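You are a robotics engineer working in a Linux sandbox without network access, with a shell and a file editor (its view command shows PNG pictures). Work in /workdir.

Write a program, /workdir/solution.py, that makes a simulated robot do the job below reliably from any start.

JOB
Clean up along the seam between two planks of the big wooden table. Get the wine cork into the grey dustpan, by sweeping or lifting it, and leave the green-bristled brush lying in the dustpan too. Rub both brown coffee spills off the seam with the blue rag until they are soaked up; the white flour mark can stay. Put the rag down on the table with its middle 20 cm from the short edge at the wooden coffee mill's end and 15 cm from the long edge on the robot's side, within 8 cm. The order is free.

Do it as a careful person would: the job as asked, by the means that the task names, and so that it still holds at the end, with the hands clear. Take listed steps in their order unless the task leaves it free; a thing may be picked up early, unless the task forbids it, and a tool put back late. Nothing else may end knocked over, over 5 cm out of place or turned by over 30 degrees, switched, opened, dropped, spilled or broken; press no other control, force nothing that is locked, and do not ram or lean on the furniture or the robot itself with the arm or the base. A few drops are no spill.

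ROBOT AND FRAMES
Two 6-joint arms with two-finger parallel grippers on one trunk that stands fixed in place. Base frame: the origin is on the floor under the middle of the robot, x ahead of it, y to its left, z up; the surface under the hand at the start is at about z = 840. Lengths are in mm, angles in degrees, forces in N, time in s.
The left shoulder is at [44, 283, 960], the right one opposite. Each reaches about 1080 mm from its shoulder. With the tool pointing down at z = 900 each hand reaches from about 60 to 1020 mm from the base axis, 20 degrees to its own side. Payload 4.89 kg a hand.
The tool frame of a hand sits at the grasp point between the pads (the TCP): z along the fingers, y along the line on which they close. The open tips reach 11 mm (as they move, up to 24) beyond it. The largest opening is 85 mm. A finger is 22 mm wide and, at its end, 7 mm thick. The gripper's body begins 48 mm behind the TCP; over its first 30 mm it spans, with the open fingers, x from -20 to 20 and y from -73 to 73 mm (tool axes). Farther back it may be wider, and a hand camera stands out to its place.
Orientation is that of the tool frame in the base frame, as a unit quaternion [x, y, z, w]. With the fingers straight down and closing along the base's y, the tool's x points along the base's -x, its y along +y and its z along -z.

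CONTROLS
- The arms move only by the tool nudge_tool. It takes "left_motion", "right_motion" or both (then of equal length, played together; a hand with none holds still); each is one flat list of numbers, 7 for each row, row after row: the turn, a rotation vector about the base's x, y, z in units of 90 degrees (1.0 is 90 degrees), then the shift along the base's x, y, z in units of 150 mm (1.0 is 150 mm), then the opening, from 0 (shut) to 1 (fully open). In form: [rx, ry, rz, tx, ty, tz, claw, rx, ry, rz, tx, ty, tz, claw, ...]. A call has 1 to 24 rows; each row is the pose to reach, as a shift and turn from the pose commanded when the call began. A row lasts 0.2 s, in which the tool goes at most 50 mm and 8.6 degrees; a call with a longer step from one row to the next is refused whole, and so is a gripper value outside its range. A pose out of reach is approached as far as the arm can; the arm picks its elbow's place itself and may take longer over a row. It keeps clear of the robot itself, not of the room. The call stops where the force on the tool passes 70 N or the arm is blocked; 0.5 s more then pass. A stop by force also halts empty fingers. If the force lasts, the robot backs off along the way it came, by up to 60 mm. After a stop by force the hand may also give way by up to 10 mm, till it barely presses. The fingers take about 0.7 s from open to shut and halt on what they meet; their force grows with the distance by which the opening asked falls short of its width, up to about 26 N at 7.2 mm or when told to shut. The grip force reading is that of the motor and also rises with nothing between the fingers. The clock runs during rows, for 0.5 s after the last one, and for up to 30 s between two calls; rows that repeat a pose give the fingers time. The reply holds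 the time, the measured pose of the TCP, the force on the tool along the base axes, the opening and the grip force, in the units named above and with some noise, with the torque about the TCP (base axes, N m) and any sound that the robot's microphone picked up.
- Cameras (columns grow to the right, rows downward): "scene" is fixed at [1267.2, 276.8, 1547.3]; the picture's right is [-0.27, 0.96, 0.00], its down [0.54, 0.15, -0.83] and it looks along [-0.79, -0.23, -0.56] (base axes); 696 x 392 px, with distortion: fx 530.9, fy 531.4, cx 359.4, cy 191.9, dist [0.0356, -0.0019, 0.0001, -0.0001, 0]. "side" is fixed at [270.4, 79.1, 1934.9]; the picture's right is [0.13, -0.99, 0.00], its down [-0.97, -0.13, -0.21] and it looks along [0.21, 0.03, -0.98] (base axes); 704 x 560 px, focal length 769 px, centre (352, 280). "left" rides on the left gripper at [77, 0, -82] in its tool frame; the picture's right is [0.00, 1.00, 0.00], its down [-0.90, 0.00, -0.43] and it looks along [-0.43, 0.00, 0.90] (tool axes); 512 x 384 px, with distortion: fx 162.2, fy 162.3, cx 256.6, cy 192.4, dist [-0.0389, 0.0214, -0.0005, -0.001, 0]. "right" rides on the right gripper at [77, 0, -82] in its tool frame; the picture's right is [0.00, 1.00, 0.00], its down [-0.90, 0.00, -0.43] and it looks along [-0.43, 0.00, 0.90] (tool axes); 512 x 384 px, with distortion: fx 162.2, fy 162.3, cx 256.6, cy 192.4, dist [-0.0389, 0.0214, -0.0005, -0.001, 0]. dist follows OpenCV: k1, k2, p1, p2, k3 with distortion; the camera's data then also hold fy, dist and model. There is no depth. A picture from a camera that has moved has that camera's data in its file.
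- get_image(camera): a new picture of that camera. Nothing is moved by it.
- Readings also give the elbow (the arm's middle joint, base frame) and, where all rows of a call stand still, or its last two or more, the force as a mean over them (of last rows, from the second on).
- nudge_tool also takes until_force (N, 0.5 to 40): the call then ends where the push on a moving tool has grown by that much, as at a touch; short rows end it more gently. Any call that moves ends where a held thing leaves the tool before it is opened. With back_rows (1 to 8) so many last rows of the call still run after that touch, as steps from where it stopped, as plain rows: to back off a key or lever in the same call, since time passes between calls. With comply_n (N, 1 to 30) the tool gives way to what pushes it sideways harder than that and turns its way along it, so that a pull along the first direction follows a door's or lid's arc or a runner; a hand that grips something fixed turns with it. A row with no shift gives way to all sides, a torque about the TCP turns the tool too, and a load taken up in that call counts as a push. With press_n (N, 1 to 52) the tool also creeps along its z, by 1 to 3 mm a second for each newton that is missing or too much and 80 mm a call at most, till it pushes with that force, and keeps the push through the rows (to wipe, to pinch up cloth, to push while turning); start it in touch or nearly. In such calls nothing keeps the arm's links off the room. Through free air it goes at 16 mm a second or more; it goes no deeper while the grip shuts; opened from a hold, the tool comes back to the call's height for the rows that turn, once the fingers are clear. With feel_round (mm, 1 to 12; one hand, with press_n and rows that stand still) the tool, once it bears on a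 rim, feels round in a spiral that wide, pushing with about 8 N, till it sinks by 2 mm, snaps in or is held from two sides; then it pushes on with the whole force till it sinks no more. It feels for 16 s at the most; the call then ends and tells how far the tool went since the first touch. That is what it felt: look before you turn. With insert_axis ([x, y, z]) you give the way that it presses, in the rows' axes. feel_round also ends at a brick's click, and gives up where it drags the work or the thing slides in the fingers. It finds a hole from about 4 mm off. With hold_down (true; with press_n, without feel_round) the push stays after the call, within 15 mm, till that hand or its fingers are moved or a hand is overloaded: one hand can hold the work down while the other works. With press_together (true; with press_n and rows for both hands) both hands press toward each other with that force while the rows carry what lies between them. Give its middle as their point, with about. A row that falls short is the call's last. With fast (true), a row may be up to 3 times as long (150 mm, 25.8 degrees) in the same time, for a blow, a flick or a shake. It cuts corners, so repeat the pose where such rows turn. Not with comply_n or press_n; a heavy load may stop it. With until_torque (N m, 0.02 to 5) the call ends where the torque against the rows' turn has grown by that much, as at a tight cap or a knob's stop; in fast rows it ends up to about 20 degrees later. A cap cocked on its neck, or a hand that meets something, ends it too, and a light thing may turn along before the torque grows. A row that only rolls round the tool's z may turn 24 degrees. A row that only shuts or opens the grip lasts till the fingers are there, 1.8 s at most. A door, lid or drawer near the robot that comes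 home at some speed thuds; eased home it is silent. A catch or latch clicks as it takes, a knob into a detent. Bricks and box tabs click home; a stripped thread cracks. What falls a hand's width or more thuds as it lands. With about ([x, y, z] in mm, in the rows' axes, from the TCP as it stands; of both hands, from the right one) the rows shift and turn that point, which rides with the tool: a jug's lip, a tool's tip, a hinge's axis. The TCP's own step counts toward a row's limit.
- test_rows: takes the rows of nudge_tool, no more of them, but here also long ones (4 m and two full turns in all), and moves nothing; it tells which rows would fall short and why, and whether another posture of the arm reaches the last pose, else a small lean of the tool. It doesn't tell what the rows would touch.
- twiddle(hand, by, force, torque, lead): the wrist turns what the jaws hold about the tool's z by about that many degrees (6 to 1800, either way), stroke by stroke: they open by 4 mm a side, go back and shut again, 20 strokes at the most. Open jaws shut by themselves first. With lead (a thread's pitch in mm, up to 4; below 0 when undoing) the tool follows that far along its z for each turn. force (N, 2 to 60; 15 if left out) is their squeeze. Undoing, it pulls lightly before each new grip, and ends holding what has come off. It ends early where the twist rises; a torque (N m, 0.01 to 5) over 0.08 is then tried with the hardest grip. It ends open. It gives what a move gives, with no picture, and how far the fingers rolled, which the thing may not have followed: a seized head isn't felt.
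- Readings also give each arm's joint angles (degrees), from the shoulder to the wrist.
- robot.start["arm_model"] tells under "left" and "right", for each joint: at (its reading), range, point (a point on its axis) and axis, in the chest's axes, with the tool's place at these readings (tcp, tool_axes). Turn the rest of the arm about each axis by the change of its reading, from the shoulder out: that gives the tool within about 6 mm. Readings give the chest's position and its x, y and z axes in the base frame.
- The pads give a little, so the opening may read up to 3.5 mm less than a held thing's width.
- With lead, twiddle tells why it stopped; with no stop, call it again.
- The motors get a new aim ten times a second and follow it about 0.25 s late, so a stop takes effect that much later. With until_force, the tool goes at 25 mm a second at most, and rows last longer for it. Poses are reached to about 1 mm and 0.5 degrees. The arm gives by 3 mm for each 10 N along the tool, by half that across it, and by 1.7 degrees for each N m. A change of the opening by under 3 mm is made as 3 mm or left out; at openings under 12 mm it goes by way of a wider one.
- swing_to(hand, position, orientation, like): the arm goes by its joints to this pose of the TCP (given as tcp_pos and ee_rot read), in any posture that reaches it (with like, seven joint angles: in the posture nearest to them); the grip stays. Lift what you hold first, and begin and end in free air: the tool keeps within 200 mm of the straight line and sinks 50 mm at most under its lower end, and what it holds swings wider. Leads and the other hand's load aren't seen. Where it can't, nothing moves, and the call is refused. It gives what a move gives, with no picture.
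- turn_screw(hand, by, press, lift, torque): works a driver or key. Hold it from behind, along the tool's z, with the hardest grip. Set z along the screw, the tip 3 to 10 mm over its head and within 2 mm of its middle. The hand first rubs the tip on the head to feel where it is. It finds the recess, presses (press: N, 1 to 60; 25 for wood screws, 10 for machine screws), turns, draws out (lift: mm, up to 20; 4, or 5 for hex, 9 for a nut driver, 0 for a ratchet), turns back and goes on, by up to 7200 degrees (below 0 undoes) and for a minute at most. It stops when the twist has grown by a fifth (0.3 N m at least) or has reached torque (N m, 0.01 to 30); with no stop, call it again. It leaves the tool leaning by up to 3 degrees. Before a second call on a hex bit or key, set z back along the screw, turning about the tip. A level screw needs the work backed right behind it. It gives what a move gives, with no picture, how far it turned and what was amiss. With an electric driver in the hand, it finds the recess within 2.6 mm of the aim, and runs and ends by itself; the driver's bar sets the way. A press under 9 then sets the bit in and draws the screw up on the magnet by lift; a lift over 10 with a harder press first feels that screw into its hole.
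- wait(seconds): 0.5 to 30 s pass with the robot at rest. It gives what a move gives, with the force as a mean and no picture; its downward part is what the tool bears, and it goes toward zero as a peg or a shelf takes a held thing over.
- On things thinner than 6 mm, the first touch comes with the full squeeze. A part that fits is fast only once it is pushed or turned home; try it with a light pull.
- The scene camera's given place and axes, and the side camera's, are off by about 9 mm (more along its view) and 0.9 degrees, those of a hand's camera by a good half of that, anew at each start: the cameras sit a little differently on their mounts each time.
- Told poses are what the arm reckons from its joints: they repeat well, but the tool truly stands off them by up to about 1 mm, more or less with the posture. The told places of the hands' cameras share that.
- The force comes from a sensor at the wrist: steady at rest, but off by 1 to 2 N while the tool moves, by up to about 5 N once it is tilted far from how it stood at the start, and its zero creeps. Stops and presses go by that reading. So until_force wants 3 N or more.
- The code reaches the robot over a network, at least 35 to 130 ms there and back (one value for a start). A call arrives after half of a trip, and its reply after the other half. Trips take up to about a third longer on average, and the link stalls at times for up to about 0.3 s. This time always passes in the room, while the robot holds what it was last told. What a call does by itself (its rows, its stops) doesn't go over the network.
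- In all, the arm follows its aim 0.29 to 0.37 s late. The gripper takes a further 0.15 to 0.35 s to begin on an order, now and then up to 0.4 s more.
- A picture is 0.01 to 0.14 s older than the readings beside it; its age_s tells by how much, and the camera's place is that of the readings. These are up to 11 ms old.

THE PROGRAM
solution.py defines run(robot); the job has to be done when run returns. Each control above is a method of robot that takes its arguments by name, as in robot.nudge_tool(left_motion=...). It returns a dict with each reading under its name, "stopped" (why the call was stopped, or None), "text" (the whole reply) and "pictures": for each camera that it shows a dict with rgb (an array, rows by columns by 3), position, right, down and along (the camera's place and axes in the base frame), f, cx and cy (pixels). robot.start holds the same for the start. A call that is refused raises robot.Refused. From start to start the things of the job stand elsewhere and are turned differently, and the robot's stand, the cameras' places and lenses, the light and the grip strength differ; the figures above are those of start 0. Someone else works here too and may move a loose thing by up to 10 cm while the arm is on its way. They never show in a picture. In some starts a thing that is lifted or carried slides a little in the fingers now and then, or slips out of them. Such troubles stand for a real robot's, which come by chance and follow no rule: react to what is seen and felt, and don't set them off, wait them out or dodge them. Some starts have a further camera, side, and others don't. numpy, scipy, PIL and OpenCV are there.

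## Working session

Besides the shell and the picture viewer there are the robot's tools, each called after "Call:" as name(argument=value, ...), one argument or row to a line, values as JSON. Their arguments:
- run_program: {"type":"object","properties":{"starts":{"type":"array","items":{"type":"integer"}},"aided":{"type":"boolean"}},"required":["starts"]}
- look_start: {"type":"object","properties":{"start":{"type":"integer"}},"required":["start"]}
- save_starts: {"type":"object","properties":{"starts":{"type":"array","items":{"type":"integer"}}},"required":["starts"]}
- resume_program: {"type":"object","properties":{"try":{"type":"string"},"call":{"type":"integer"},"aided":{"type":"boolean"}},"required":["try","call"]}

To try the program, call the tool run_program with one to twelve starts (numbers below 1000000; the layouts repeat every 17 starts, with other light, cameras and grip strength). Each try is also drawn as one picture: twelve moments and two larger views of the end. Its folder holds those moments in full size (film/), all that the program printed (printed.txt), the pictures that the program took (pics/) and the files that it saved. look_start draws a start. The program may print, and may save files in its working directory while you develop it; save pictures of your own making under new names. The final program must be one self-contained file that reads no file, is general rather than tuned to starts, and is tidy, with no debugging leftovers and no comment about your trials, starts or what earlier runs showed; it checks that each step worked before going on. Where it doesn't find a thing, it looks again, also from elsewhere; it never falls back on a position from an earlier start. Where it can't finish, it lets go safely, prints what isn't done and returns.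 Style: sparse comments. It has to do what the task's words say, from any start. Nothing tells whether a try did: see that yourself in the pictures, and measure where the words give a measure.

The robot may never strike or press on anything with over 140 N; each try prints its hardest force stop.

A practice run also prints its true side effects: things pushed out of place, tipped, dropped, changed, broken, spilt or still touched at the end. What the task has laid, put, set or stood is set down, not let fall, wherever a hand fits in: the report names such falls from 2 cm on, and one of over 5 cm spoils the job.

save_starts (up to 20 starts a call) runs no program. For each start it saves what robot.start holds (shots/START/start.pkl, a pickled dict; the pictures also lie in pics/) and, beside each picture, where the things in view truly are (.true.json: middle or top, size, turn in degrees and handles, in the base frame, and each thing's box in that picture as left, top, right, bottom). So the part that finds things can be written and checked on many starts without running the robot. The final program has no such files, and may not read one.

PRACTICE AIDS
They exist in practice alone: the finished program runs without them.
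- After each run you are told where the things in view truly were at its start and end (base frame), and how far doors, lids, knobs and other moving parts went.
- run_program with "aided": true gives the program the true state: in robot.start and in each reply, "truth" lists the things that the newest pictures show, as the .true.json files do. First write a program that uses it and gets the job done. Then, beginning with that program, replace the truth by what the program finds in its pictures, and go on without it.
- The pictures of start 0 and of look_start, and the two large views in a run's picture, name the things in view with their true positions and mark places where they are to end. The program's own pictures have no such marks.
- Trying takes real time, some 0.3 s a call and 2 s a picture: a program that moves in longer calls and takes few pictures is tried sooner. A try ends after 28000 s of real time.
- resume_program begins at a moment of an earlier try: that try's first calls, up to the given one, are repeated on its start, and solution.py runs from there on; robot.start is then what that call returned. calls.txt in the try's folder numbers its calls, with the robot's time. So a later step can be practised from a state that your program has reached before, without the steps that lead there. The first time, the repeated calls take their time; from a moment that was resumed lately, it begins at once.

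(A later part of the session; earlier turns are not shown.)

Call:
run_program(
  starts=[103,104,105,106,107,108,109,110,112,114,115,117],
  aided=true,
)

```text
start 103: the program ran to its end; ended at 282 s after 128 calls; force stops 0; side effects: none; picture: runs/009_start103/film.png
truly, at the start (base frame, mm): cork middle [646.0, 7.0, 850.0], turned -98.0 degrees; dustpan middle [500.0, 308.0, 872.0], turned -90.0 degrees; pastry brush middle [426.0, -160.0, 846.0], turned 67.0 degrees; blue rag middle [767.0, -258.0, 841.0], its own corners [[880.0, -347.0, 841.0], [858.0, -151.0, 841.0], [661.0, -172.0, 841.0], [683.0, -368.0, 841.0]], 100% lying open; walnut middle [802.0, 252.0, 857.0], turned -166.0 degrees; nut bowl middle [830.0, 270.0, 859.0], turned 90.0 degrees; walnut middle [845.0, 261.0, 859.0], turned -31.0 degrees; walnut middle [830.0, 303.0, 857.0], turned 86.0 degrees
truly, at the end (base frame, mm): cork middle [547.0, 296.0, 854.0], turned -90.0 degrees; dustpan middle [500.0, 308.0, 872.0], turned -90.0 degrees; pastry brush middle [507.0, 249.0, 849.0], turned 147.0 degrees; blue rag middle [534.0, -175.0, 852.0], its own corners [[567.0, -189.0, 850.0], [614.0, -158.0, 843.0], [496.0, -119.0, 841.0], [491.0, -192.0, 841.0]], 29% lying open
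truly, parts that move: coffee mill drawer slides from 0 (shut) to 70 (open) mm: 0 at the start, 0 to 0 on the way, 0 at the end; coffee mill crank turns from 0 (shut) to 360 (open) degrees: 0 at the start, 0 to 0 on the way, 0 at the end
TROUBLE stopped in row 11 (left hand): the held thing left the tool; the commanded pose is now the
TROUBLE stopped in row 5 (left hand): the held thing left the tool; the commanded pose is now the 
Done: cork into the dustpan
Done: brush into the dustpan
Done: spills rubbed off
Done: rag put down

start 104: the program ran to its end; ended at 239 s after 104 calls; force stops 0; side effects: none; picture: runs/009_start104/film.png
truly, at the start (base frame, mm): cork middle [537.0, 63.0, 850.0], turned -103.0 degrees; dustpan middle [450.0, 358.0, 872.0], turned -90.0 degrees; pastry brush middle [490.0, -124.0, 846.0], turned -175.0 degrees; blue rag middle [717.0, -208.0, 841.0], its own corners [[830.0, -297.0, 841.0], [808.0, -101.0, 841.0], [611.0, -122.0, 841.0], [633.0, -318.0, 841.0]], 100% lying open; preparing table top [780.0, 730.0, 840.0], turned 90.0 degrees; walnut middle [752.0, 302.0, 857.0], turned -166.0 degrees; nut bowl middle [780.0, 320.0, 859.0], turned 90.0 degrees; walnut middle [780.0, 353.0, 857.0], turned 86.0 degrees; walnut middle [795.0, 311.0, 859.0], turned -31.0 degrees
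truly, at the end (base frame, mm): cork middle [495.0, 348.0, 854.0], turned -90.0 degrees; dustpan middle [450.0, 358.0, 872.0], turned -90.0 degrees; pastry brush middle [445.0, 303.0, 849.0], turned 150.0 degrees; blue rag middle [493.0, -119.0, 851.0], its own corners [[550.0, -155.0, 847.0], [542.0, -126.0, 854.0], [466.0, -91.0, 841.0], [441.0, -152.0, 845.0]], 31% lying open; orange half middle [750.0, 585.0, 871.0], turned 90.0 degrees; orange half middle [750.0, 675.0, 871.0], turned 90.0 degrees; fruit board middle [750.0, 630.0, 847.0], turned 94.0 degrees
truly, parts that move: coffee mill crank turns from 0 (shut) to 360 (open) degrees: 0 at the start, 0 to 0 on the way, 0 at the end; coffee mill drawer slides from 0 (shut) to 70 (open) mm: 0 at the start, 0 to 0 on the way, 0 at the end
Done: cork into the dustpan
Done: brush into the dustpan
Done: spills rubbed off
Done: rag put down

start 105: the program ran to its end; ended at 244 s after 103 calls; force stops 0; side effects: none; picture: runs/009_start105/film.png
truly, at the start (base frame, mm): cork middle [543.0, 18.0, 850.0], turned -5.0 degrees; dustpan middle [500.0, 358.0, 872.0], turned -90.0 degrees; pastry brush middle [463.0, -219.0, 846.0], turned -40.0 degrees; blue rag middle [767.0, -208.0, 841.0], its own corners [[880.0, -297.0, 841.0], [858.0, -101.0, 841.0], [661.0, -122.0, 841.0], [683.0, -318.0, 841.0]], 100% lying open; preparing table top [830.0, 730.0, 840.0], turned 90.0 degrees; walnut middle [802.0, 302.0, 857.0], turned -166.0 degrees; walnut middle [830.0, 353.0, 857.0], turned 86.0 degrees; nut bowl middle [830.0, 320.0, 859.0], turned 90.0 degrees; walnut middle [845.0, 311.0, 859.0], turned -31.0 degrees
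truly, at the end (base frame, mm): cork middle [545.0, 342.0, 854.0], turned -91.0 degrees; dustpan middle [494.0, 364.0, 872.0], turned -91.0 degrees; pastry brush middle [491.0, 300.0, 849.0], turned 144.0 degrees; blue rag middle [535.0, -126.0, 852.0], its own corners [[598.0, -157.0, 841.0], [562.0, -101.0, 841.0], [469.0, -149.0, 843.0], [518.0, -169.0, 842.0]], 28% lying open; preparing table top [830.0, 730.0, 840.0], turned 90.0 degrees
truly, parts that move: coffee mill drawer slides from 0 (shut) to 70 (open) mm: 0 at the start, 0 to 0 on the way, 0 at the end
Done: cork into the dustpan
Done: brush into the dustpan
Done: spills rubbed off
Done: rag put down

start 106: the program ran to its end; ended at 243 s after 107 calls; force stops 0; side effects: none; picture: runs/009_start106/film.png
truly, at the start (base frame, mm): cork middle [546.0, 56.0, 850.0], turned -142.0 degrees; dustpan middle [500.0, 308.0, 872.0], turned -90.0 degrees; pastry brush middle [443.0, -75.0, 846.0], turned 127.0 degrees; blue rag middle [767.0, -258.0, 841.0], its own corners [[880.0, -347.0, 841.0], [858.0, -151.0, 841.0], [661.0, -172.0, 841.0], [683.0, -368.0, 841.0]], 100% lying open; preparing table top [830.0, 680.0, 840.0], turned 90.0 degrees; walnut middle [802.0, 252.0, 857.0], turned -166.0 degrees
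truly, at the end (base frame, mm): cork middle [555.0, 294.0, 854.0], turned -90.0 degrees; dustpan middle [500.0, 308.0, 872.0], turned -90.0 degrees; pastry brush middle [497.0, 245.0, 849.0], turned 150.0 degrees; blue rag middle [538.0, -171.0, 852.0], its own corners [[576.0, -205.0, 849.0], [584.0, -146.0, 841.0], [450.0, -146.0, 848.0], [499.0, -200.0, 845.0]], 29% lying open
truly, parts that move: coffee mill drawer slides from 0 (shut) to 70 (open) mm: 0 at the start, 0 to 0 on the way, 0 at the end
Done: cork into the dustpan
Done: brush into the dustpan
Done: spills rubbed off
Done: rag put down

start 107: the program ran to its end; ended at 251 s after 110 calls; force stops 0; side effects: none; picture: runs/009_start107/film.png
truly, at the start (base frame, mm): cork middle [546.0, 39.0, 850.0], turned 168.0 degrees; dustpan middle [450.0, 308.0, 872.0], turned -90.0 degrees; pastry brush middle [408.0, -84.0, 846.0], turned 5.0 degrees; blue rag middle [717.0, -258.0, 841.0], its own corners [[830.0, -347.0, 841.0], [808.0, -151.0, 841.0], [611.0, -172.0, 841.0], [633.0, -368.0, 841.0]], 100% lying open; preparing table top [780.0, 680.0, 840.0], turned 90.0 degrees; walnut middle [752.0, 252.0, 857.0], turned -166.0 degrees; nut bowl middle [780.0, 270.0, 859.0], turned 90.0 degrees; walnut middle [780.0, 303.0, 857.0], turned 86.0 degrees; walnut middle [795.0, 261.0, 859.0], turned -31.0 degrees
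truly, at the end (base frame, mm): cork middle [501.0, 286.0, 854.0], turned 90.0 degrees; dustpan middle [450.0, 308.0, 872.0], turned -90.0 degrees; pastry brush middle [448.0, 243.0, 850.0], turned 141.0 degrees; blue rag middle [481.0, -178.0, 851.0], its own corners [[520.0, -170.0, 843.0], [549.0, -159.0, 850.0], [433.0, -133.0, 841.0], [408.0, -173.0, 844.0]], 31% lying open; preparing table top [780.0, 680.0, 840.0], turned 90.0 degrees; orange half middle [750.0, 625.0, 871.0], turned 90.0 degrees; orange half middle [750.0, 535.0, 871.0], turned 90.0 degrees; fruit board middle [750.0, 580.0, 847.0], turned 94.0 degrees
truly, parts that move: coffee mill drawer slides from 0 (shut) to 70 (open) mm: 0 at the start, 0 to 0 on the way, 0 at the end
Done: cork into the dustpan
Done: brush into the dustpan
Done: spills rubbed off
Done: rag put down

start 108: the program ran to its end; ended at 226 s after 100 calls; force stops 0; side effects: none; picture: runs/009_start108/film.png
truly, at the start (base frame, mm): cork middle [582.0, 7.0, 850.0], turned 48.0 degrees; dustpan middle [500.0, 358.0, 872.0], turned -90.0 degrees; pastry brush middle [554.0, -146.0, 846.0], turned 104.0 degrees; blue rag middle [767.0, -208.0, 841.0], its own corners [[880.0, -297.0, 841.0], [858.0, -101.0, 841.0], [661.0, -122.0, 841.0], [683.0, -318.0, 841.0]], 100% lying open; preparing table top [830.0, 730.0, 840.0], turned 90.0 degrees; walnut middle [802.0, 302.0, 857.0], turned -166.0 degrees; walnut middle [830.0, 353.0, 857.0], turned 86.0 degrees; nut bowl middle [830.0, 320.0, 859.0], turned 90.0 degrees; walnut middle [845.0, 311.0, 859.0], turned -31.0 degrees; orange half middle [800.0, 585.0, 871.0], turned 90.0 degrees; bean jug middle [954.0, -222.0, 896.0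], turned -70.0 degrees
truly, at the end (base frame, mm): cork middle [550.0, 341.0, 854.0], turned 91.0 degrees; dustpan middle [500.0, 358.0, 872.0], turned -90.0 degrees; pastry brush middle [506.0, 300.0, 849.0], turned 146.0 degrees; blue rag middle [525.0, -144.0, 852.0], its own corners [[543.0, -167.0, 841.0], [567.0, -155.0, 841.0], [470.0, -114.0, 845.0], [492.0, -170.0, 841.0]], 26% lying open; preparing table top [830.0, 730.0, 840.0], turned 90.0 degrees
truly, parts that move: coffee mill drawer slides from 0 (shut) to 70 (open) mm: 0 at the start, 0 to 0 on the way, 0 at the end
Done: cork into the dustpan
Done: brush into the dustpan
Done: spills rubbed off
Done: rag put down

start 109: the program ran to its end; ended at 247 s after 102 calls; force stops 0; side effects: none; picture: runs/009_start109/film.png
truly, at the start (base frame, mm): cork middle [536.0, 73.0, 850.0], turned 128.0 degrees; dustpan middle [450.0, 358.0, 872.0], turned -90.0 degrees; pastry brush middle [385.0, -122.0, 846.0], turned 66.0 degrees; blue rag middle [717.0, -208.0, 841.0], its own corners [[830.0, -297.0, 841.0], [808.0, -101.0, 841.0], [611.0, -122.0, 841.0], [633.0, -318.0, 841.0]], 100% lying open; walnut middle [752.0, 302.0, 857.0], turned -166.0 degrees; nut bowl middle [780.0, 320.0, 859.0], turned 90.0 degrees; walnut middle [780.0, 354.0, 857.0], turned 86.0 degrees; walnut middle [795.0, 312.0, 859.0], turned -31.0 degrees
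truly, at the end (base frame, mm): cork middle [499.0, 339.0, 854.0], turned 90.0 degrees; dustpan middle [450.0, 358.0, 872.0], turned -90.0 degrees; pastry brush middle [449.0, 296.0, 849.0], turned 145.0 degrees; blue rag middle [489.0, -132.0, 854.0], its own corners [[557.0, -126.0, 841.0], [534.0, -99.0, 841.0], [484.0, -70.0, 843.0], [462.0, -164.0, 841.0]], 28% lying open; orange half middle [750.0, 585.0, 871.0], turned 90.0 degrees; orange half middle [750.0, 675.0, 871.0], turned 90.0 degrees; fruit board middle [750.0, 630.0, 847.0], turned 94.0 degrees
truly, parts that move: coffee mill drawer slides from 0 (shut) to 70 (open) mm: 0 at the start, 0 to 0 on the way, 0 at the end
Done: cork into the dustpan
Done: brush into the dustpan
Done: spills rubbed off
Done: rag put down

start 110: the program ran to its end; ended at 252 s after 117 calls; force stops 0; side effects: none; picture: runs/009_start110/film.png
truly, at the start (base frame, mm): cork middle [587.0, -44.0, 850.0], turned 151.0 degrees; dustpan middle [500.0, 358.0, 872.0], turned -90.0 degrees; pastry brush middle [508.0, -188.0, 846.0], turned -174.0 degrees; blue rag middle [767.0, -208.0, 841.0], its own corners [[880.0, -297.0, 841.0], [858.0, -101.0, 841.0], [661.0, -122.0, 841.0], [683.0, -318.0, 841.0]], 100% lying open; walnut middle [802.0, 302.0, 857.0], turned -166.0 degrees; nut bowl middle [830.0, 320.0, 859.0], turned 90.0 degrees; walnut middle [830.0, 353.0, 857.0], turned 86.0 degrees; walnut middle [845.0, 311.0, 859.0], turned -31.0 degrees
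truly, at the end (base frame, mm): cork middle [556.0, 347.0, 854.0], turned 90.0 degrees; dustpan middle [500.0, 358.0, 872.0], turned -90.0 degrees; pastry brush middle [493.0, 293.0, 850.0], turned 149.0 degrees; blue rag middle [534.0, -130.0, 852.0], its own corners [[577.0, -138.0, 847.0], [550.0, -117.0, 841.0], [510.0, -93.0, 842.0], [507.0, -136.0, 842.0]], 28% lying open
truly, parts that move: coffee mill drawer slides from 0 (shut) to 70 (open) mm: 0 at the start, 0 to 0 on the way, 0 at the end
TROUBLE the pan is not where it was
TROUBLE the pan is not where it was
Done: cork into the dustpan
Done: brush into the dustpan
Done: spills rubbed off
Done: rag put down

start 112: the program ran to its end; ended at 292 s after 143 calls; force stops 0; side effects: none; picture: runs/009_start112/film.png
truly, at the start (base frame, mm): cork middle [517.0, -46.0, 850.0], turned -168.0 degrees; dustpan middle [500.0, 308.0, 872.0], turned -90.0 degrees; pastry brush middle [472.0, -228.0, 846.0], turned -150.0 degrees; blue rag middle [767.0, -258.0, 841.0], its own corners [[880.0, -347.0, 841.0], [858.0, -151.0, 841.0], [661.0, -172.0, 841.0], [683.0, -368.0, 841.0]], 100% lying open; walnut middle [802.0, 252.0, 857.0], turned -166.0 degrees
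truly, at the end (base frame, mm): cork middle [546.0, 290.0, 854.0], turned -91.0 degrees; dustpan middle [496.0, 308.0, 872.0], turned -92.0 degrees; pastry brush middle [487.0, 245.0, 849.0], turned 148.0 degrees; blue rag middle [537.0, -182.0, 852.0], its own corners [[587.0, -202.0, 853.0], [569.0, -140.0, 841.0], [493.0, -140.0, 842.0], [492.0, -231.0, 842.0]], 35% lying open
truly, parts that move: coffee mill crank turns from 0 (shut) to 360 (open) degrees: 0 at the start, 0 to 0 on the way, 0 at the end; coffee mill drawer slides from 0 (shut) to 70 (open) mm: 0 at the start, 0 to 0 on the way, 0 at the end
TROUBLE stopped in row 9 (left hand): the held thing left the tool; the commanded pose is now the 
TROUBLE stopped in row 6 (left hand): the held thing left the tool; the commanded pose is now the 
TROUBLE the fingers do not get down beside the brush
Done: cork into the dustpan
Done: brush into the dustpan
Done: spills rubbed off
Done: rag put down

start 114: the program ran to its end; ended at 278 s after 121 calls; force stops 0; side effects: none; picture: runs/009_start114/film.png
truly, at the start (base frame, mm): cork middle [548.0, -25.0, 850.0], turned -64.0 degrees; dustpan middle [500.0, 308.0, 872.0], turned -90.0 degrees; pastry brush middle [422.0, -189.0, 846.0], turned -100.0 degrees; blue rag middle [767.0, -258.0, 841.0], its own corners [[880.0, -347.0, 841.0], [858.0, -151.0, 841.0], [661.0, -172.0, 841.0], [683.0, -368.0, 841.0]], 100% lying open; preparing table top [830.0, 680.0, 840.0], turned 90.0 degrees; walnut middle [802.0, 252.0, 857.0], turned -166.0 degrees; nut bowl middle [830.0, 270.0, 859.0], turned 90.0 degrees; walnut middle [845.0, 261.0, 859.0], turned -31.0 degrees; walnut middle [830.0, 303.0, 857.0], turned 86.0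 degrees
truly, at the end (base frame, mm): cork middle [554.0, 300.0, 854.0], turned -91.0 degrees; dustpan middle [498.0, 308.0, 872.0], turned -91.0 degrees; pastry brush middle [502.0, 254.0, 850.0], turned -36.0 degrees; blue rag middle [521.0, -186.0, 851.0], its own corners [[624.0, -221.0, 841.0], [546.0, -152.0, 841.0], [478.0, -131.0, 866.0], [477.0, -216.0, 841.0]], 34% lying open
truly, parts that move: coffee mill drawer slides from 0 (shut) to 70 (open) mm: 0 at the start, 0 to 0 on the way, 0 at the end
TROUBLE stopped in row 13 (left hand): the held thing left the tool; the commanded pose is now the
Done: cork into the dustpan
Done: brush into the dustpan
Done: spills rubbed off
Done: rag put down

start 115: the program ran to its end; ended at 260 s after 111 calls; force stops 0; side effects: none; picture: runs/009_start115/film.png
truly, at the start (base frame, mm): cork middle [519.0, -25.0, 850.0], turned -148.0 degrees; dustpan middle [500.0, 308.0, 872.0], turned -90.0 degrees; pastry brush middle [468.0, -135.0, 846.0], turned -26.0 degrees; blue rag middle [767.0, -258.0, 841.0], its own corners [[880.0, -347.0, 841.0], [858.0, -151.0, 841.0], [661.0, -172.0, 841.0], [683.0, -368.0, 841.0]], 100% lying open; preparing table top [830.0, 680.0, 840.0], turned 90.0 degrees
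truly, at the end (base frame, mm): cork middle [554.0, 291.0, 854.0], turned -90.0 degrees; dustpan middle [500.0, 308.0, 872.0], turned -90.0 degrees; pastry brush middle [495.0, 249.0, 849.0], turned 146.0 degrees; blue rag middle [528.0, -179.0, 852.0], its own corners [[601.0, -207.0, 841.0], [574.0, -133.0, 841.0], [444.0, -146.0, 841.0], [493.0, -200.0, 841.0]], 33% lying open
truly, parts that move: coffee mill drawer slides from 0 (shut) to 70 (open) mm: 0 at the start, 0 to 0 on the way, 0 at the end
Done: cork into the dustpan
Done: brush into the dustpan
Done: spills rubbed off
Done: rag put down

start 117: the program ran to its end; ended at 256 s after 108 calls; force stops 0; side effects: none; picture: runs/009_start117/film.png
truly, at the start (base frame, mm): cork middle [602.0, -28.0, 850.0], turned 59.0 degrees; dustpan middle [550.0, 358.0, 872.0], turned -90.0 degrees; pastry brush middle [501.0, -239.0, 846.0], turned -82.0 degrees; blue rag middle [817.0, -208.0, 841.0], its own corners [[930.0, -297.0, 841.0], [908.0, -101.0, 841.0], [711.0, -122.0, 841.0], [733.0, -318.0, 841.0]], 100% lying open; preparing table top [880.0, 730.0, 840.0], turned 90.0 degrees; walnut middle [852.0, 302.0, 857.0], turned -166.0 degrees
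truly, at the end (base frame, mm): cork middle [610.0, 337.0, 854.0], turned 90.0 degrees; dustpan middle [550.0, 358.0, 872.0], turned -90.0 degrees; pastry brush middle [560.0, 310.0, 849.0], turned -36.0 degrees; blue rag middle [576.0, -142.0, 853.0], its own corners [[639.0, -146.0, 847.0], [615.0, -103.0, 842.0], [540.0, -95.0, 842.0], [533.0, -175.0, 847.0]], 30% lying open
truly, parts that move: coffee mill drawer slides from 0 (shut) to 70 (open) mm: 0 at the start, 0 to 0 on the way, 0 at the end
Done: cork into the dustpan
Done: brush into the dustpan
Done: spills rubbed off
Done: rag put down
```

```bash
cd /workdir; ls runs | tail -14; for s in 103 110 112 114; do echo == $s; grep -n -E 'TROUBLE|SOUND' runs/009_start$s/log.txt; done; echo; grep -H -E '^stain|^corner' runs/009_*/log.txt
```

```text
008_start26
008_start28
009_start103
009_start104
009_start105
009_start106
009_start107
009_start108
009_start109
009_start110
009_start112
009_start114
009_start115
009_start117
== 103
66:TROUBLE stopped in row 11 (left hand): the held thing left the tool; the commanded pose is now the measured one
91:TROUBLE stopped in row 5 (left hand): the held thing left the tool; the commanded pose is now the measured one
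== 110
44:TROUBLE the pan is not where it was
62:TROUBLE the pan is not where it was
== 112
71:TROUBLE stopped in row 9 (left hand): the held thing left the tool; the commanded pose is now the measured one
99:TROUBLE stopped in row 6 (left hand): the held thing left the tool; the commanded pose is now the measured one
118:TROUBLE the fingers do not get down beside the brush
== 114
66:TROUBLE stopped in row 13 (left hand): the held thing left the tool; the commanded pose is now the measured one

runs/009_start103/log.txt:stain 0.0
runs/009_start103/log.txt:stain 0.0
runs/009_start103/log.txt:corner [ 385. -370.    0.]
runs/009_start104/log.txt:stain 0.0
runs/009_start104/log.txt:stain 0.0
runs/009_start104/log.txt:corner [ 335. -325.    0.]
runs/009_start105/log.txt:stain 0.0
runs/009_start105/log.txt:stain 0.0
runs/009_start105/log.txt:corner [ 380. -330.    0.]
runs/009_start106/log.txt:stain 0.0
runs/009_start106/log.txt:stain 0.0
runs/009_start106/log.txt:corner [ 385. -380.    0.]
runs/009_start107/log.txt:stain 0.0
runs/009_start107/log.txt:stain 0.0
runs/009_start107/log.txt:corner [ 325. -375.    0.]
runs/009_start108/log.txt:stain 0.0
runs/009_start108/log.txt:stain 0.0
runs/009_start108/log.txt:corner [ 375. -335.    0.]
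runs/009_start109/log.txt:stain 0.0
runs/009_start109/log.txt:stain 0.0
runs/009_start109/log.txt:corner [ 335. -335.    0.]
runs/009_start110/log.txt:stain 0.0
runs/009_start110/log.txt:stain 0.0
runs/009_start110/log.txt:corner [ 385. -325.    0.]
runs/009_start112/log.txt:stain 0.0
runs/009_start112/log.txt:stain 0.0
runs/009_start112/log.txt:corner [ 380. -380.    0.]
runs/009_start114/log.txt:stain 0.0
runs/009_start114/log.txt:stain 0.0
runs/009_start114/log.txt:corner [ 375. -385.    0.]
runs/009_start115/log.txt:stain 0.0
runs/009_start115/log.txt:stain 0.0
runs/009_start115/log.txt:corner [ 375. -380.    0.]
runs/009_start117/log.txt:stain 0.0
runs/009_start117/log.txt:stain 0.0
runs/009_start117/log.txt:corner [ 430. -335.    0.]
```

View /workdir/runs/009_start112/film.png

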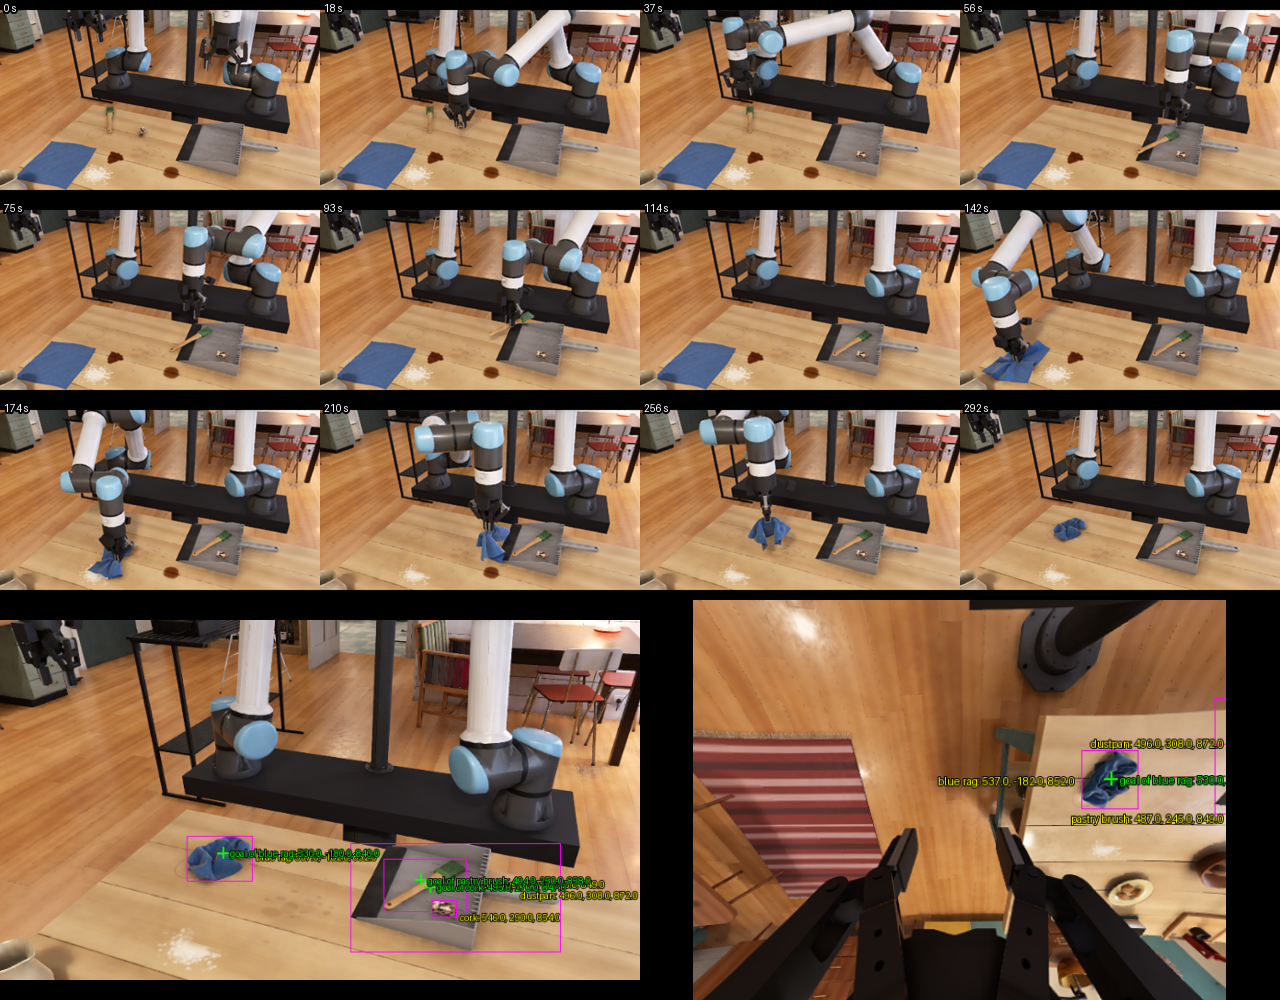

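```bash
cd /workdir; sed -n 40,150p runs/009_start112/log.txt | cut -c1-260
```

```text
    score cork 0.792
follow cork [549.9 297.5  87.3]
    score pan 0.92 0.868
follow pan [499.5 144.5  88.8]
  t=37.1 l [475.6, -238.5, 989.9] yaw=26 F=[-0.5, 0.1, 0.4] w=55.0  
  look 7 brushclosein [('cork', [551.0, 292.0, 854.0], -89.0, 0), ('stpan', [500.0, 308.0, 872.0], -90.0, 0), ('brush', [472.0, -228.0, 846.0], -150.0, 0), ('e rag', [767.0, -258.0, 841.0], None, None)]
    score brush 1.332
follow brush [ 481.  -226.3  208. ]
    score pan 0.251 0.867
follow pan [508.5 147.5  88.8]
  t=39.0 l [481.0, -225.7, 902.1] yaw=28 F=[-0.1, -0.2, 0.6] w=55.0  
  look 8 brushpick [('cork', [551.0, 292.0, 854.0], -89.0, 0), ('stpan', [500.0, 308.0, 872.0], -90.0, 0), ('brush', [472.0, -228.0, 846.0], -150.0, 0), ('e rag', [767.0, -258.0, 841.0], None, None)]
    score brush 1.462
follow brush [ 477.4 -227.   208.8]
  t=40.1 l [477.4, -227.6, 874.7] yaw=29 F=[-0.1, -0.2, 0.5] w=55.0  
  t=42.1 l [477.4, -227.6, 860.3] yaw=29 F=[0.3, 0.4, 1.8] w=55.4 {'until_force': 4} stopped in row 7 (left hand): the force on the tool changed by as much as was asked; the commanded pose now li
ground 839.997142934884
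  look 9 brushpick [('cork', [551.0, 292.0, 854.0], -89.0, 0), ('stpan', [500.0, 308.0, 872.0], -90.0, 0), ('brush', [472.0, -228.0, 846.0], -150.0, 0), ('e rag', [767.0, -258.0, 841.0], None, None)]
    score brush 1.373
follow brush [ 477.4 -228.2  208.5]
  t=43.1 l [477.3, -227.7, 866.6] yaw=29 F=[-0.1, -0.4, -0.1] w=55.0  
  t=44.9 l [477.5, -227.7, 866.5] yaw=29 F=[-0.2, 0.1, 0.4] w=19.5  
  t=46.7 l [477.2, -227.3, 898.8] yaw=29 F=[0.3, -0.4, -1.0] w=19.5  
spot [110.   0.  55.] 898.8
  t=50.4 l [506.8, 77.4, 898.6] yaw=-36 F=[0.0, -0.6, -0.4] w=18.7  
  look 10 brushput [('cork', [551.0, 292.0, 854.0], -89.0, 0), ('stpan', [500.0, 308.0, 872.0], -90.0, 0), ('brush', [499.0, 83.0, 877.0], 144.0, 1), ('e rag', [767.0, -258.0, 841.0], None, None)]
    score pan 0.41 0.955
follow pan [516.  136.2  90. ]
    score brush 1.085
slide 5.01841998703557 [502.8  80.5 143. ]
  t=53.0 l [519.6, 237.7, 898.5] yaw=-35 F=[-0.1, 0.3, 0.4] w=0.0  stopped in row 9 (left hand): the held thing left the tool; the commanded pose is now the measured one
TROUBLE stopped in row 9 (left hand): the held thing left the tool; the commanded pose is now the measured one
  t=54.7 l [519.4, 238.0, 989.7] yaw=-35 F=[-0.2, -0.3, 0.0] w=0.0  
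  t=56.4 l [519.8, 237.3, 989.8] yaw=-35 F=[-0.1, -0.1, 0.4] w=55.0  
  look 11 brushclosein [('cork', [551.0, 292.0, 854.0], -89.0, 0), ('stpan', [500.0, 308.0, 872.0], -90.0, 0), ('brush', [506.0, 194.0, 852.0], 145.0, 2), ('e rag', [767.0, -258.0, 841.0], None, None)]
    score brush 1.289
follow brush [509.3 188.1 144. ]
  t=58.0 l [509.4, 188.8, 990.3] yaw=-36 F=[0.2, 0.2, 0.2] w=55.0  
  look 12 brushclosein [('cork', [551.0, 292.0, 854.0], -89.0, 0), ('stpan', [500.0, 308.0, 872.0], -90.0, 0), ('brush', [506.0, 194.0, 852.0], 145.0, 2), ('e rag', [767.0, -258.0, 841.0], None, None)]
    score brush 1.536
follow brush [508.9 187.5 142.2]
    score pan 0.883 0.68
follow pan [504.  132.5  89.5]
  t=59.9 l [509.0, 187.1, 902.4] yaw=-38 F=[0.2, -0.3, 0.6] w=55.0  
  look 13 brushpick [('cork', [551.0, 292.0, 854.0], -89.0, 0), ('stpan', [500.0, 308.0, 872.0], -90.0, 0), ('brush', [506.0, 194.0, 852.0], 145.0, 2), ('e rag', [767.0, -258.0, 841.0], None, None)]
    score brush 1.539
follow brush [508.2 187.9 141.8]
  t=61.0 l [508.3, 188.1, 873.5] yaw=-38 F=[0.1, -0.1, 0.2] w=55.0  
  t=62.6 l [508.6, 187.8, 866.3] yaw=-38 F=[0.2, -0.6, 1.2] w=55.0 {'until_force': 4} stopped in row 5 (left hand): the force on the tool changed by as much as was asked; the commanded pose now li
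ground 845.9111228490282
  look 14 brushpick [('cork', [551.0, 292.0, 854.0], -89.0, 0), ('stpan', [500.0, 308.0, 872.0], -90.0, 0), ('brush', [506.0, 194.0, 852.0], 145.0, 2), ('e rag', [767.0, -258.0, 841.0], None, None)]
    score brush 1.425
follow brush [508.6 188.6 142.2]
  t=63.7 l [508.0, 187.9, 872.5] yaw=-38 F=[-0.1, 0.2, 0.6] w=55.0  
  t=65.4 l [507.8, 187.8, 872.7] yaw=-38 F=[0.1, -0.2, 0.7] w=19.5  
  t=67.2 l [507.8, 188.0, 904.3] yaw=-38 F=[0.5, -0.4, -0.7] w=19.5  
  t=68.7 l [507.7, 187.9, 945.1] yaw=-38 F=[0.1, -0.3, 0.1] w=19.5  
spot [110.   0.  55.] 945.0
  t=70.5 l [504.8, 114.1, 945.0] yaw=-37 F=[0.4, 0.2, 0.3] w=0.0  stopped in row 6 (left hand): the held thing left the tool; the commanded pose is now the measured one
TROUBLE stopped in row 6 (left hand): the held thing left the tool; the commanded pose is now the measured one
  t=72.0 l [505.0, 113.9, 990.5] yaw=-37 F=[0.0, -0.7, 0.1] w=0.0  
  t=73.6 l [505.2, 113.8, 989.3] yaw=-37 F=[0.2, -0.3, 0.0] w=55.4  
  look 15 brushclosein [('cork', [551.0, 292.0, 854.0], -89.0, 0), ('stpan', [500.0, 308.0, 872.0], -90.0, 0), ('brush', [497.0, 163.0, 851.0], 145.0, 3), ('e rag', [767.0, -258.0, 841.0], None, None)]
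    score brush 1.519
follow brush [499.3 156.8 141.2]
  t=75.3 l [499.0, 157.2, 990.6] yaw=-39 F=[0.6, -0.7, 0.4] w=55.4  
  look 16 brushclosein [('cork', [551.0, 292.0, 854.0], -89.0, 0), ('stpan', [500.0, 308.0, 872.0], -90.0, 0), ('brush', [497.0, 163.0, 851.0], 145.0, 3), ('e rag', [767.0, -258.0, 841.0], None, None)]
    score brush 1.492
follow brush [498.6 155.8 142. ]
    score pan 0.812 0.688
follow pan [501.8 131.8  88.5]
  t=77.2 l [498.7, 155.7, 901.8] yaw=-38 F=[0.1, 0.2, 0.8] w=55.4  
  look 17 brushpick [('cork', [551.0, 292.0, 854.0], -89.0, 0), ('stpan', [500.0, 308.0, 872.0], -90.0, 0), ('brush', [497.0, 163.0, 851.0], 145.0, 3), ('e rag', [767.0, -258.0, 841.0], None, None)]
    score brush 1.465
follow brush [499.8 156.8 142.2]
  t=78.2 l [499.9, 157.0, 874.1] yaw=-38 F=[0.1, 0.6, 0.8] w=55.4  
  t=79.9 l [499.5, 157.0, 867.4] yaw=-38 F=[0.6, -0.3, 1.0] w=55.4 {'until_force': 4} stopped in row 5 (left hand): the force on the tool changed by as much as was asked; the commanded pose now li
ground 847.097142934884
TROUBLE the fingers do not get down beside the brush
  t=81.8 l [499.0, 157.3, 990.2] yaw=-38 F=[0.4, -0.2, -0.3] w=55.4  
  t=83.5 l [500.3, 156.4, 989.4] yaw=-38 F=[-0.2, -0.1, 0.2] w=40.2  
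  look 18 brushclosein [('cork', [551.0, 292.0, 854.0], -89.0, 0), ('stpan', [500.0, 308.0, 872.0], -90.0, 0), ('brush', [497.0, 163.0, 851.0], 145.0, 3), ('e rag', [767.0, -258.0, 841.0], None, None)]
    score brush 1.48
follow brush [498.4 153.1 140.2]
    score pan 0.784 0.67
follow pan [501.8 132.5  88.5]
  t=85.3 l [498.2, 153.3, 902.0] yaw=-40 F=[0.0, -0.2, 0.6] w=40.2  
  look 19 brushpick [('cork', [551.0, 292.0, 854.0], -89.0, 0), ('stpan', [500.0, 308.0, 872.0], -90.0, 0), ('brush', [497.0, 163.0, 851.0], 145.0, 3), ('e rag', [767.0, -258.0, 841.0], None, None)]
    score brush 1.257
follow brush [497.5 153.5 140. ]
  t=86.4 l [498.4, 153.1, 874.5] yaw=-40 F=[0.5, -0.2, 0.3] w=40.2  
  t=87.7 l [498.3, 153.4, 869.8] yaw=-40 F=[0.0, 0.1, 1.5] w=40.2 {'until_force': 4} stopped in row 4 (left hand): the force on the tool changed by as much as was asked; the commanded pose now li
ground 846.8290837487721
  look 20 brushpick [('cork', [551.0, 292.0, 854.0], -89.0, 0), ('stpan', [500.0, 308.0, 872.0], -90.0, 0), ('brush', [497.0, 163.0, 851.0], 145.0, 3), ('e rag', [767.0, -258.0, 841.0], None, None)]
    score brush 0.978
follow brush [499.5 153.3 139.8]
  t=88.8 l [498.1, 153.4, 872.9] yaw=-40 F=[-0.2, 0.2, 0.6] w=40.2  
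  t=90.4 l [498.1, 153.4, 873.3] yaw=-40 F=[0.4, -0.2, 0.7] w=19.1  
  t=92.1 l [497.8, 153.3, 905.4] yaw=-40 F=[0.3, -0.3, -0.5] w=19.1  
  t=93.0 l [497.3, 153.5, 944.6] yaw=-40 F=[0.1, -0.1, -0.1] w=19.1  
spot [110.   0.  55.] 945.0
  t=95.0 l [499.6, 62.1, 944.7] yaw=-37 F=[0.3, 0.5, 0.3] w=19.1  
  look 21 brushput [('cork', [551.0, 292.0, 854.0], -89.0, 0), ('stpan', [500.0, 308.0, 872.0], -90.0, 0), ('brush', [494.0, 67.0, 922.0], 147.0, 3), ('e rag', [767.0, -258.0, 841.0], None, None)]
    score pan 0.55 0.946
follow pan [507.8 133.2  87.8]
    score brush 1.085
slide 1.2695382151852603 [498.7  63.  146.6]
  t=97.9 l [513.7, 242.6, 945.6] yaw=-37 F=[0.3, -0.1, 0.2] w=19.1  
  look 22 brushput [('cork', [551.0, 292.0, 854.0], -89.0, 0), ('stpan', [500.0, 308.0, 872.0], -90.0, 0), ('brush', [508.0, 247.0, 923.0], 146.0, 4), ('e rag', [767.0, -258.0, 841.0], None, None)]
    score pan 0.617 0.696
follow pan [499.5 131.   91.2]
```

```bash
cd /workdir; sed -n 1,100p runs/009_start110/log.txt | cut -c1-260
```

```text
  t=3.3 r [470.0, -580.2, 1180.2] yaw=-0 F=[0.6, 0.3, -0.1] w=85.2  
  t=5.7 l [569.7, 40.2, 1179.7] yaw=0 F=[0.3, 0.4, -0.9] w=0.0  
  look 1 corksurvey [('cork', [587.0, -44.0, 850.0], 151.0, 0), ('stpan', [500.0, 358.0, 872.0], -90.0, 0), ('brush', [508.0, -188.0, 846.0], -174.0, 0), ('e rag', [767.0, -208.0, 841.0], None, None)]
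    score pan 1.032 0.893
survey pan [490.2 194.5  90.8]
    score cork 0.833
survey cork [582.8 -43.7 149.2]
    score brush 1.093
survey brush [ 506.2 -194.6  184. ]
  t=8.5 l [583.1, -44.1, 990.6] yaw=-31 F=[1.0, -0.3, -0.5] w=55.2  
  look 2 corkclosein [('cork', [587.0, -44.0, 850.0], 151.0, 0), ('stpan', [500.0, 358.0, 872.0], -90.0, 0), ('brush', [508.0, -188.0, 846.0], -174.0, 0), ('e rag', [767.0, -208.0, 841.0], None, None)]
    score cork 0.918
follow cork [586.5 -41.4 149.1]
    score pan 0.196 0.991
follow pan [501.5 197.5  91.8]
  t=10.4 l [586.6, -40.8, 901.4] yaw=-31 F=[0.7, 0.2, -0.3] w=55.2  
  look 3 corkpick [('cork', [587.0, -44.0, 850.0], 151.0, 0), ('stpan', [500.0, 358.0, 872.0], -90.0, 0), ('brush', [508.0, -188.0, 846.0], -174.0, 0), ('e rag', [767.0, -208.0, 841.0], None, None)]
    score cork 0.721
follow cork [588.8 -43.  149.5]
  t=11.4 l [588.5, -43.0, 874.5] yaw=-30 F=[1.0, 0.4, -0.1] w=55.2  
  t=13.5 l [588.6, -43.3, 860.1] yaw=-30 F=[1.0, 0.0, 1.0] w=55.2 {'until_force': 4} stopped in row 7 (left hand): the force on the tool changed by as much as was asked; the commanded pose now li
ground 839.754020134743
  t=14.4 l [588.5, -43.4, 866.2] yaw=-30 F=[0.9, 0.3, -1.2] w=55.2  
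  t=16.1 l [588.4, -43.5, 866.3] yaw=-30 F=[0.8, 0.8, -1.0] w=20.8  
  t=17.9 l [588.6, -43.5, 898.4] yaw=-30 F=[0.3, 0.6, -1.4] w=20.8  
spot [155. -48.   0.] 898.4
  t=20.8 l [551.4, 129.1, 898.1] yaw=-88 F=[0.9, 0.0, -1.1] w=20.8  
  look 4 corkput [('cork', [552.0, 130.0, 882.0], 92.0, 0), ('stpan', [500.0, 358.0, 872.0], -90.0, 0), ('brush', [508.0, -188.0, 846.0], -174.0, 0), ('e rag', [767.0, -208.0, 841.0], None, None)]
    score pan 0.545 0.953
follow pan [509.  190.   90.5]
  t=23.9 l [555.5, 345.4, 898.7] yaw=-90 F=[0.3, 0.2, -0.4] w=20.8  
  look 5 corkput [('cork', [555.0, 347.0, 883.0], 90.0, 0), ('stpan', [500.0, 358.0, 872.0], -90.0, 0), ('brush', [508.0, -188.0, 846.0], -174.0, 0), ('e rag', [767.0, -208.0, 841.0], None, None)]
    score pan 0.286 0.784
follow pan [515.8 196.   91. ]
  t=26.9 l [556.2, 345.4, 870.1] yaw=-90 F=[0.7, 0.4, 0.2] w=20.8 {'until_force': 4} stopped in row 12 (left hand): the force on the tool changed by as much as was asked; the commanded pose now l
  t=28.4 l [556.2, 345.4, 870.1] yaw=-90 F=[0.3, 0.1, 0.2] w=38.0  
  t=30.2 l [555.5, 345.4, 989.8] yaw=-90 F=[0.3, -0.2, -0.7] w=38.0  
  t=31.7 l [555.4, 345.3, 990.1] yaw=-90 F=[0.5, -0.2, -0.7] w=54.8  
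  look 6 corkclosein [('cork', [556.0, 347.0, 854.0], 90.0, 0), ('stpan', [500.0, 358.0, 872.0], -90.0, 0), ('brush', [508.0, -188.0, 846.0], -174.0, 0), ('e rag', [767.0, -208.0, 841.0], None, None)]
    score cork 0.878
follow cork [559.8 347.6  89.4]
    score pan 0.631 0.584
follow pan None
TROUBLE the pan is not where it was
  t=33.4 l [555.9, 345.5, 1040.0] yaw=-90 F=[1.2, -0.7, -0.7] w=54.8  
  t=37.4 l [539.5, -160.2, 1159.6] yaw=0 F=[0.2, -0.2, -0.5] w=0.0  
  look 7 corksurvey [('cork', [556.0, 347.0, 854.0], 90.0, 0), ('stpan', [500.0, 358.0, 872.0], -90.0, 0), ('brush', [508.0, -188.0, 846.0], -174.0, 0), ('e rag', [767.0, -208.0, 841.0], None, None)]
    score pan 0.739 0.884
survey pan [494.  200.2  90. ]
  t=41.7 l [560.2, 347.8, 990.8] yaw=89 F=[0.2, -0.5, -0.2] w=55.5  
  look 8 corkclosein [('cork', [556.0, 347.0, 854.0], 90.0, 0), ('stpan', [500.0, 358.0, 872.0], -90.0, 0), ('brush', [508.0, -188.0, 846.0], -174.0, 0), ('e rag', [767.0, -208.0, 841.0], None, None)]
    score cork 0.867
follow cork [552.5 346.7  89.5]
    score pan 0.95 0.76
follow pan [490.2 179.2  90.8]
  t=45.8 l [505.7, -194.6, 989.6] yaw=4 F=[1.2, 0.1, -0.8] w=55.5  
  look 9 brushclosein [('cork', [556.0, 347.0, 854.0], 90.0, 0), ('stpan', [500.0, 358.0, 872.0], -90.0, 0), ('brush', [508.0, -188.0, 846.0], -174.0, 0), ('e rag', [767.0, -208.0, 841.0], None, None)]
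    score brush 1.437
follow brush [ 503.2 -188.7  185.5]
    score pan 0.157 0.564
follow pan None
TROUBLE the pan is not where it was
  t=47.4 l [506.0, -194.8, 1039.8] yaw=4 F=[0.0, -0.2, -1.3] w=55.5  
  t=49.4 l [540.0, -159.9, 1160.6] yaw=-0 F=[-0.3, -0.6, -0.9] w=0.0  
  look 10 brushsurvey [('cork', [556.0, 347.0, 854.0], 90.0, 0), ('stpan', [500.0, 358.0, 872.0], -90.0, 0), ('brush', [508.0, -188.0, 846.0], -174.0, 0), ('e rag', [767.0, -208.0, 841.0], None, None)]
    score pan 0.747 0.919
survey pan [494.5 201.   90.4]
  t=51.9 l [503.3, -188.9, 989.4] yaw=6 F=[0.4, -0.3, -0.1] w=54.8  
  look 11 brushclosein [('cork', [556.0, 347.0, 854.0], 90.0, 0), ('stpan', [500.0, 358.0, 872.0], -90.0, 0), ('brush', [508.0, -188.0, 846.0], -174.0, 0), ('e rag', [767.0, -208.0, 841.0], None, None)]
    score brush 1.414
follow brush [ 503.1 -189.1  185. ]
    score pan 0.185 0.88
follow pan [501.2 198.8  91.6]
  t=53.7 l [503.4, -189.0, 902.3] yaw=5 F=[0.5, -0.2, -0.4] w=54.8  
  look 12 brushpick [('cork', [556.0, 347.0, 854.0], 90.0, 0), ('stpan', [500.0, 358.0, 872.0], -90.0, 0), ('brush', [527.0, -245.0, 846.0], -174.0, 0), ('e rag', [767.0, -208.0, 841.0], None, None)]
    score brush 1.091
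follow brush [ 523.5 -248.1  185.5]
  t=55.6 l [503.1, -188.9, 989.9] yaw=5 F=[0.6, -0.4, -1.7] w=54.8  
  t=57.1 l [523.7, -247.8, 990.0] yaw=6 F=[0.0, 0.3, -0.4] w=54.8  
  look 13 brushclosein [('cork', [556.0, 347.0, 854.0], 90.0, 0), ('stpan', [500.0, 358.0, 872.0], -90.0, 0), ('brush', [537.0, -276.0, 846.0], -175.0, 0), ('e rag', [767.0, -208.0, 841.0], None, None)]
    score brush 1.189
follow brush [ 533.3 -278.6  183.8]
  t=58.9 l [533.3, -278.4, 901.4] yaw=4 F=[0.2, -0.5, -0.3] w=54.8  
  look 14 brushclosein [('cork', [556.0, 347.0, 854.0], 90.0, 0), ('stpan', [500.0, 358.0, 872.0], -90.0, 0), ('brush', [537.0, -276.0, 846.0], -175.0, 0), ('e rag', [767.0, -208.0, 841.0], None, None)]
    score brush 1.431
follow brush [ 533.  -277.5  184.2]
  t=60.0 l [532.8, -277.5, 874.8] yaw=4 F=[0.5, 0.3, -0.4] w=54.8  
  t=62.0 l [532.7, -277.8, 860.2] yaw=4 F=[0.4, -0.3, 0.9] w=54.8 {'until_force': 4} stopped in row 7 (left hand): the force on the tool changed by as much as was asked; the commanded pose now li
ground 839.768450526324
  look 15 brushpick [('cork', [556.0, 347.0, 854.0], 90.0, 0), ('stpan', [500.0, 358.0, 872.0], -90.0, 0), ('brush', [537.0, -276.0, 846.0], -175.0, 0), ('e rag', [767.0, -208.0, 841.0], None, None)]
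    score brush 1.238
follow brush [ 533.6 -277.3  183.5]
  t=63.1 l [532.9, -277.9, 866.3] yaw=4 F=[0.4, -0.5, -1.4] w=54.8  
  t=65.0 l [532.9, -278.1, 866.4] yaw=4 F=[0.5, -0.7, -0.8] w=21.2  
  t=66.7 l [533.0, -277.9, 897.9] yaw=4 F=[0.5, -0.3, -1.4] w=21.2  
spot [110.   0.  55.] 897.9
  t=71.3 l [502.8, 128.7, 897.8] yaw=-33 F=[-0.2, -0.8, -0.8] w=21.2  
  look 16 brushput [('cork', [556.0, 347.0, 854.0], 90.0, 0), ('stpan', [500.0, 358.0, 872.0], -90.0, 0), ('brush', [507.0, 127.0, 877.0], 147.0, 1), ('e rag', [767.0, -208.0, 841.0], None, None)]
    score pan 0.421 0.984
follow pan [512.5 194.2  89.6]
```

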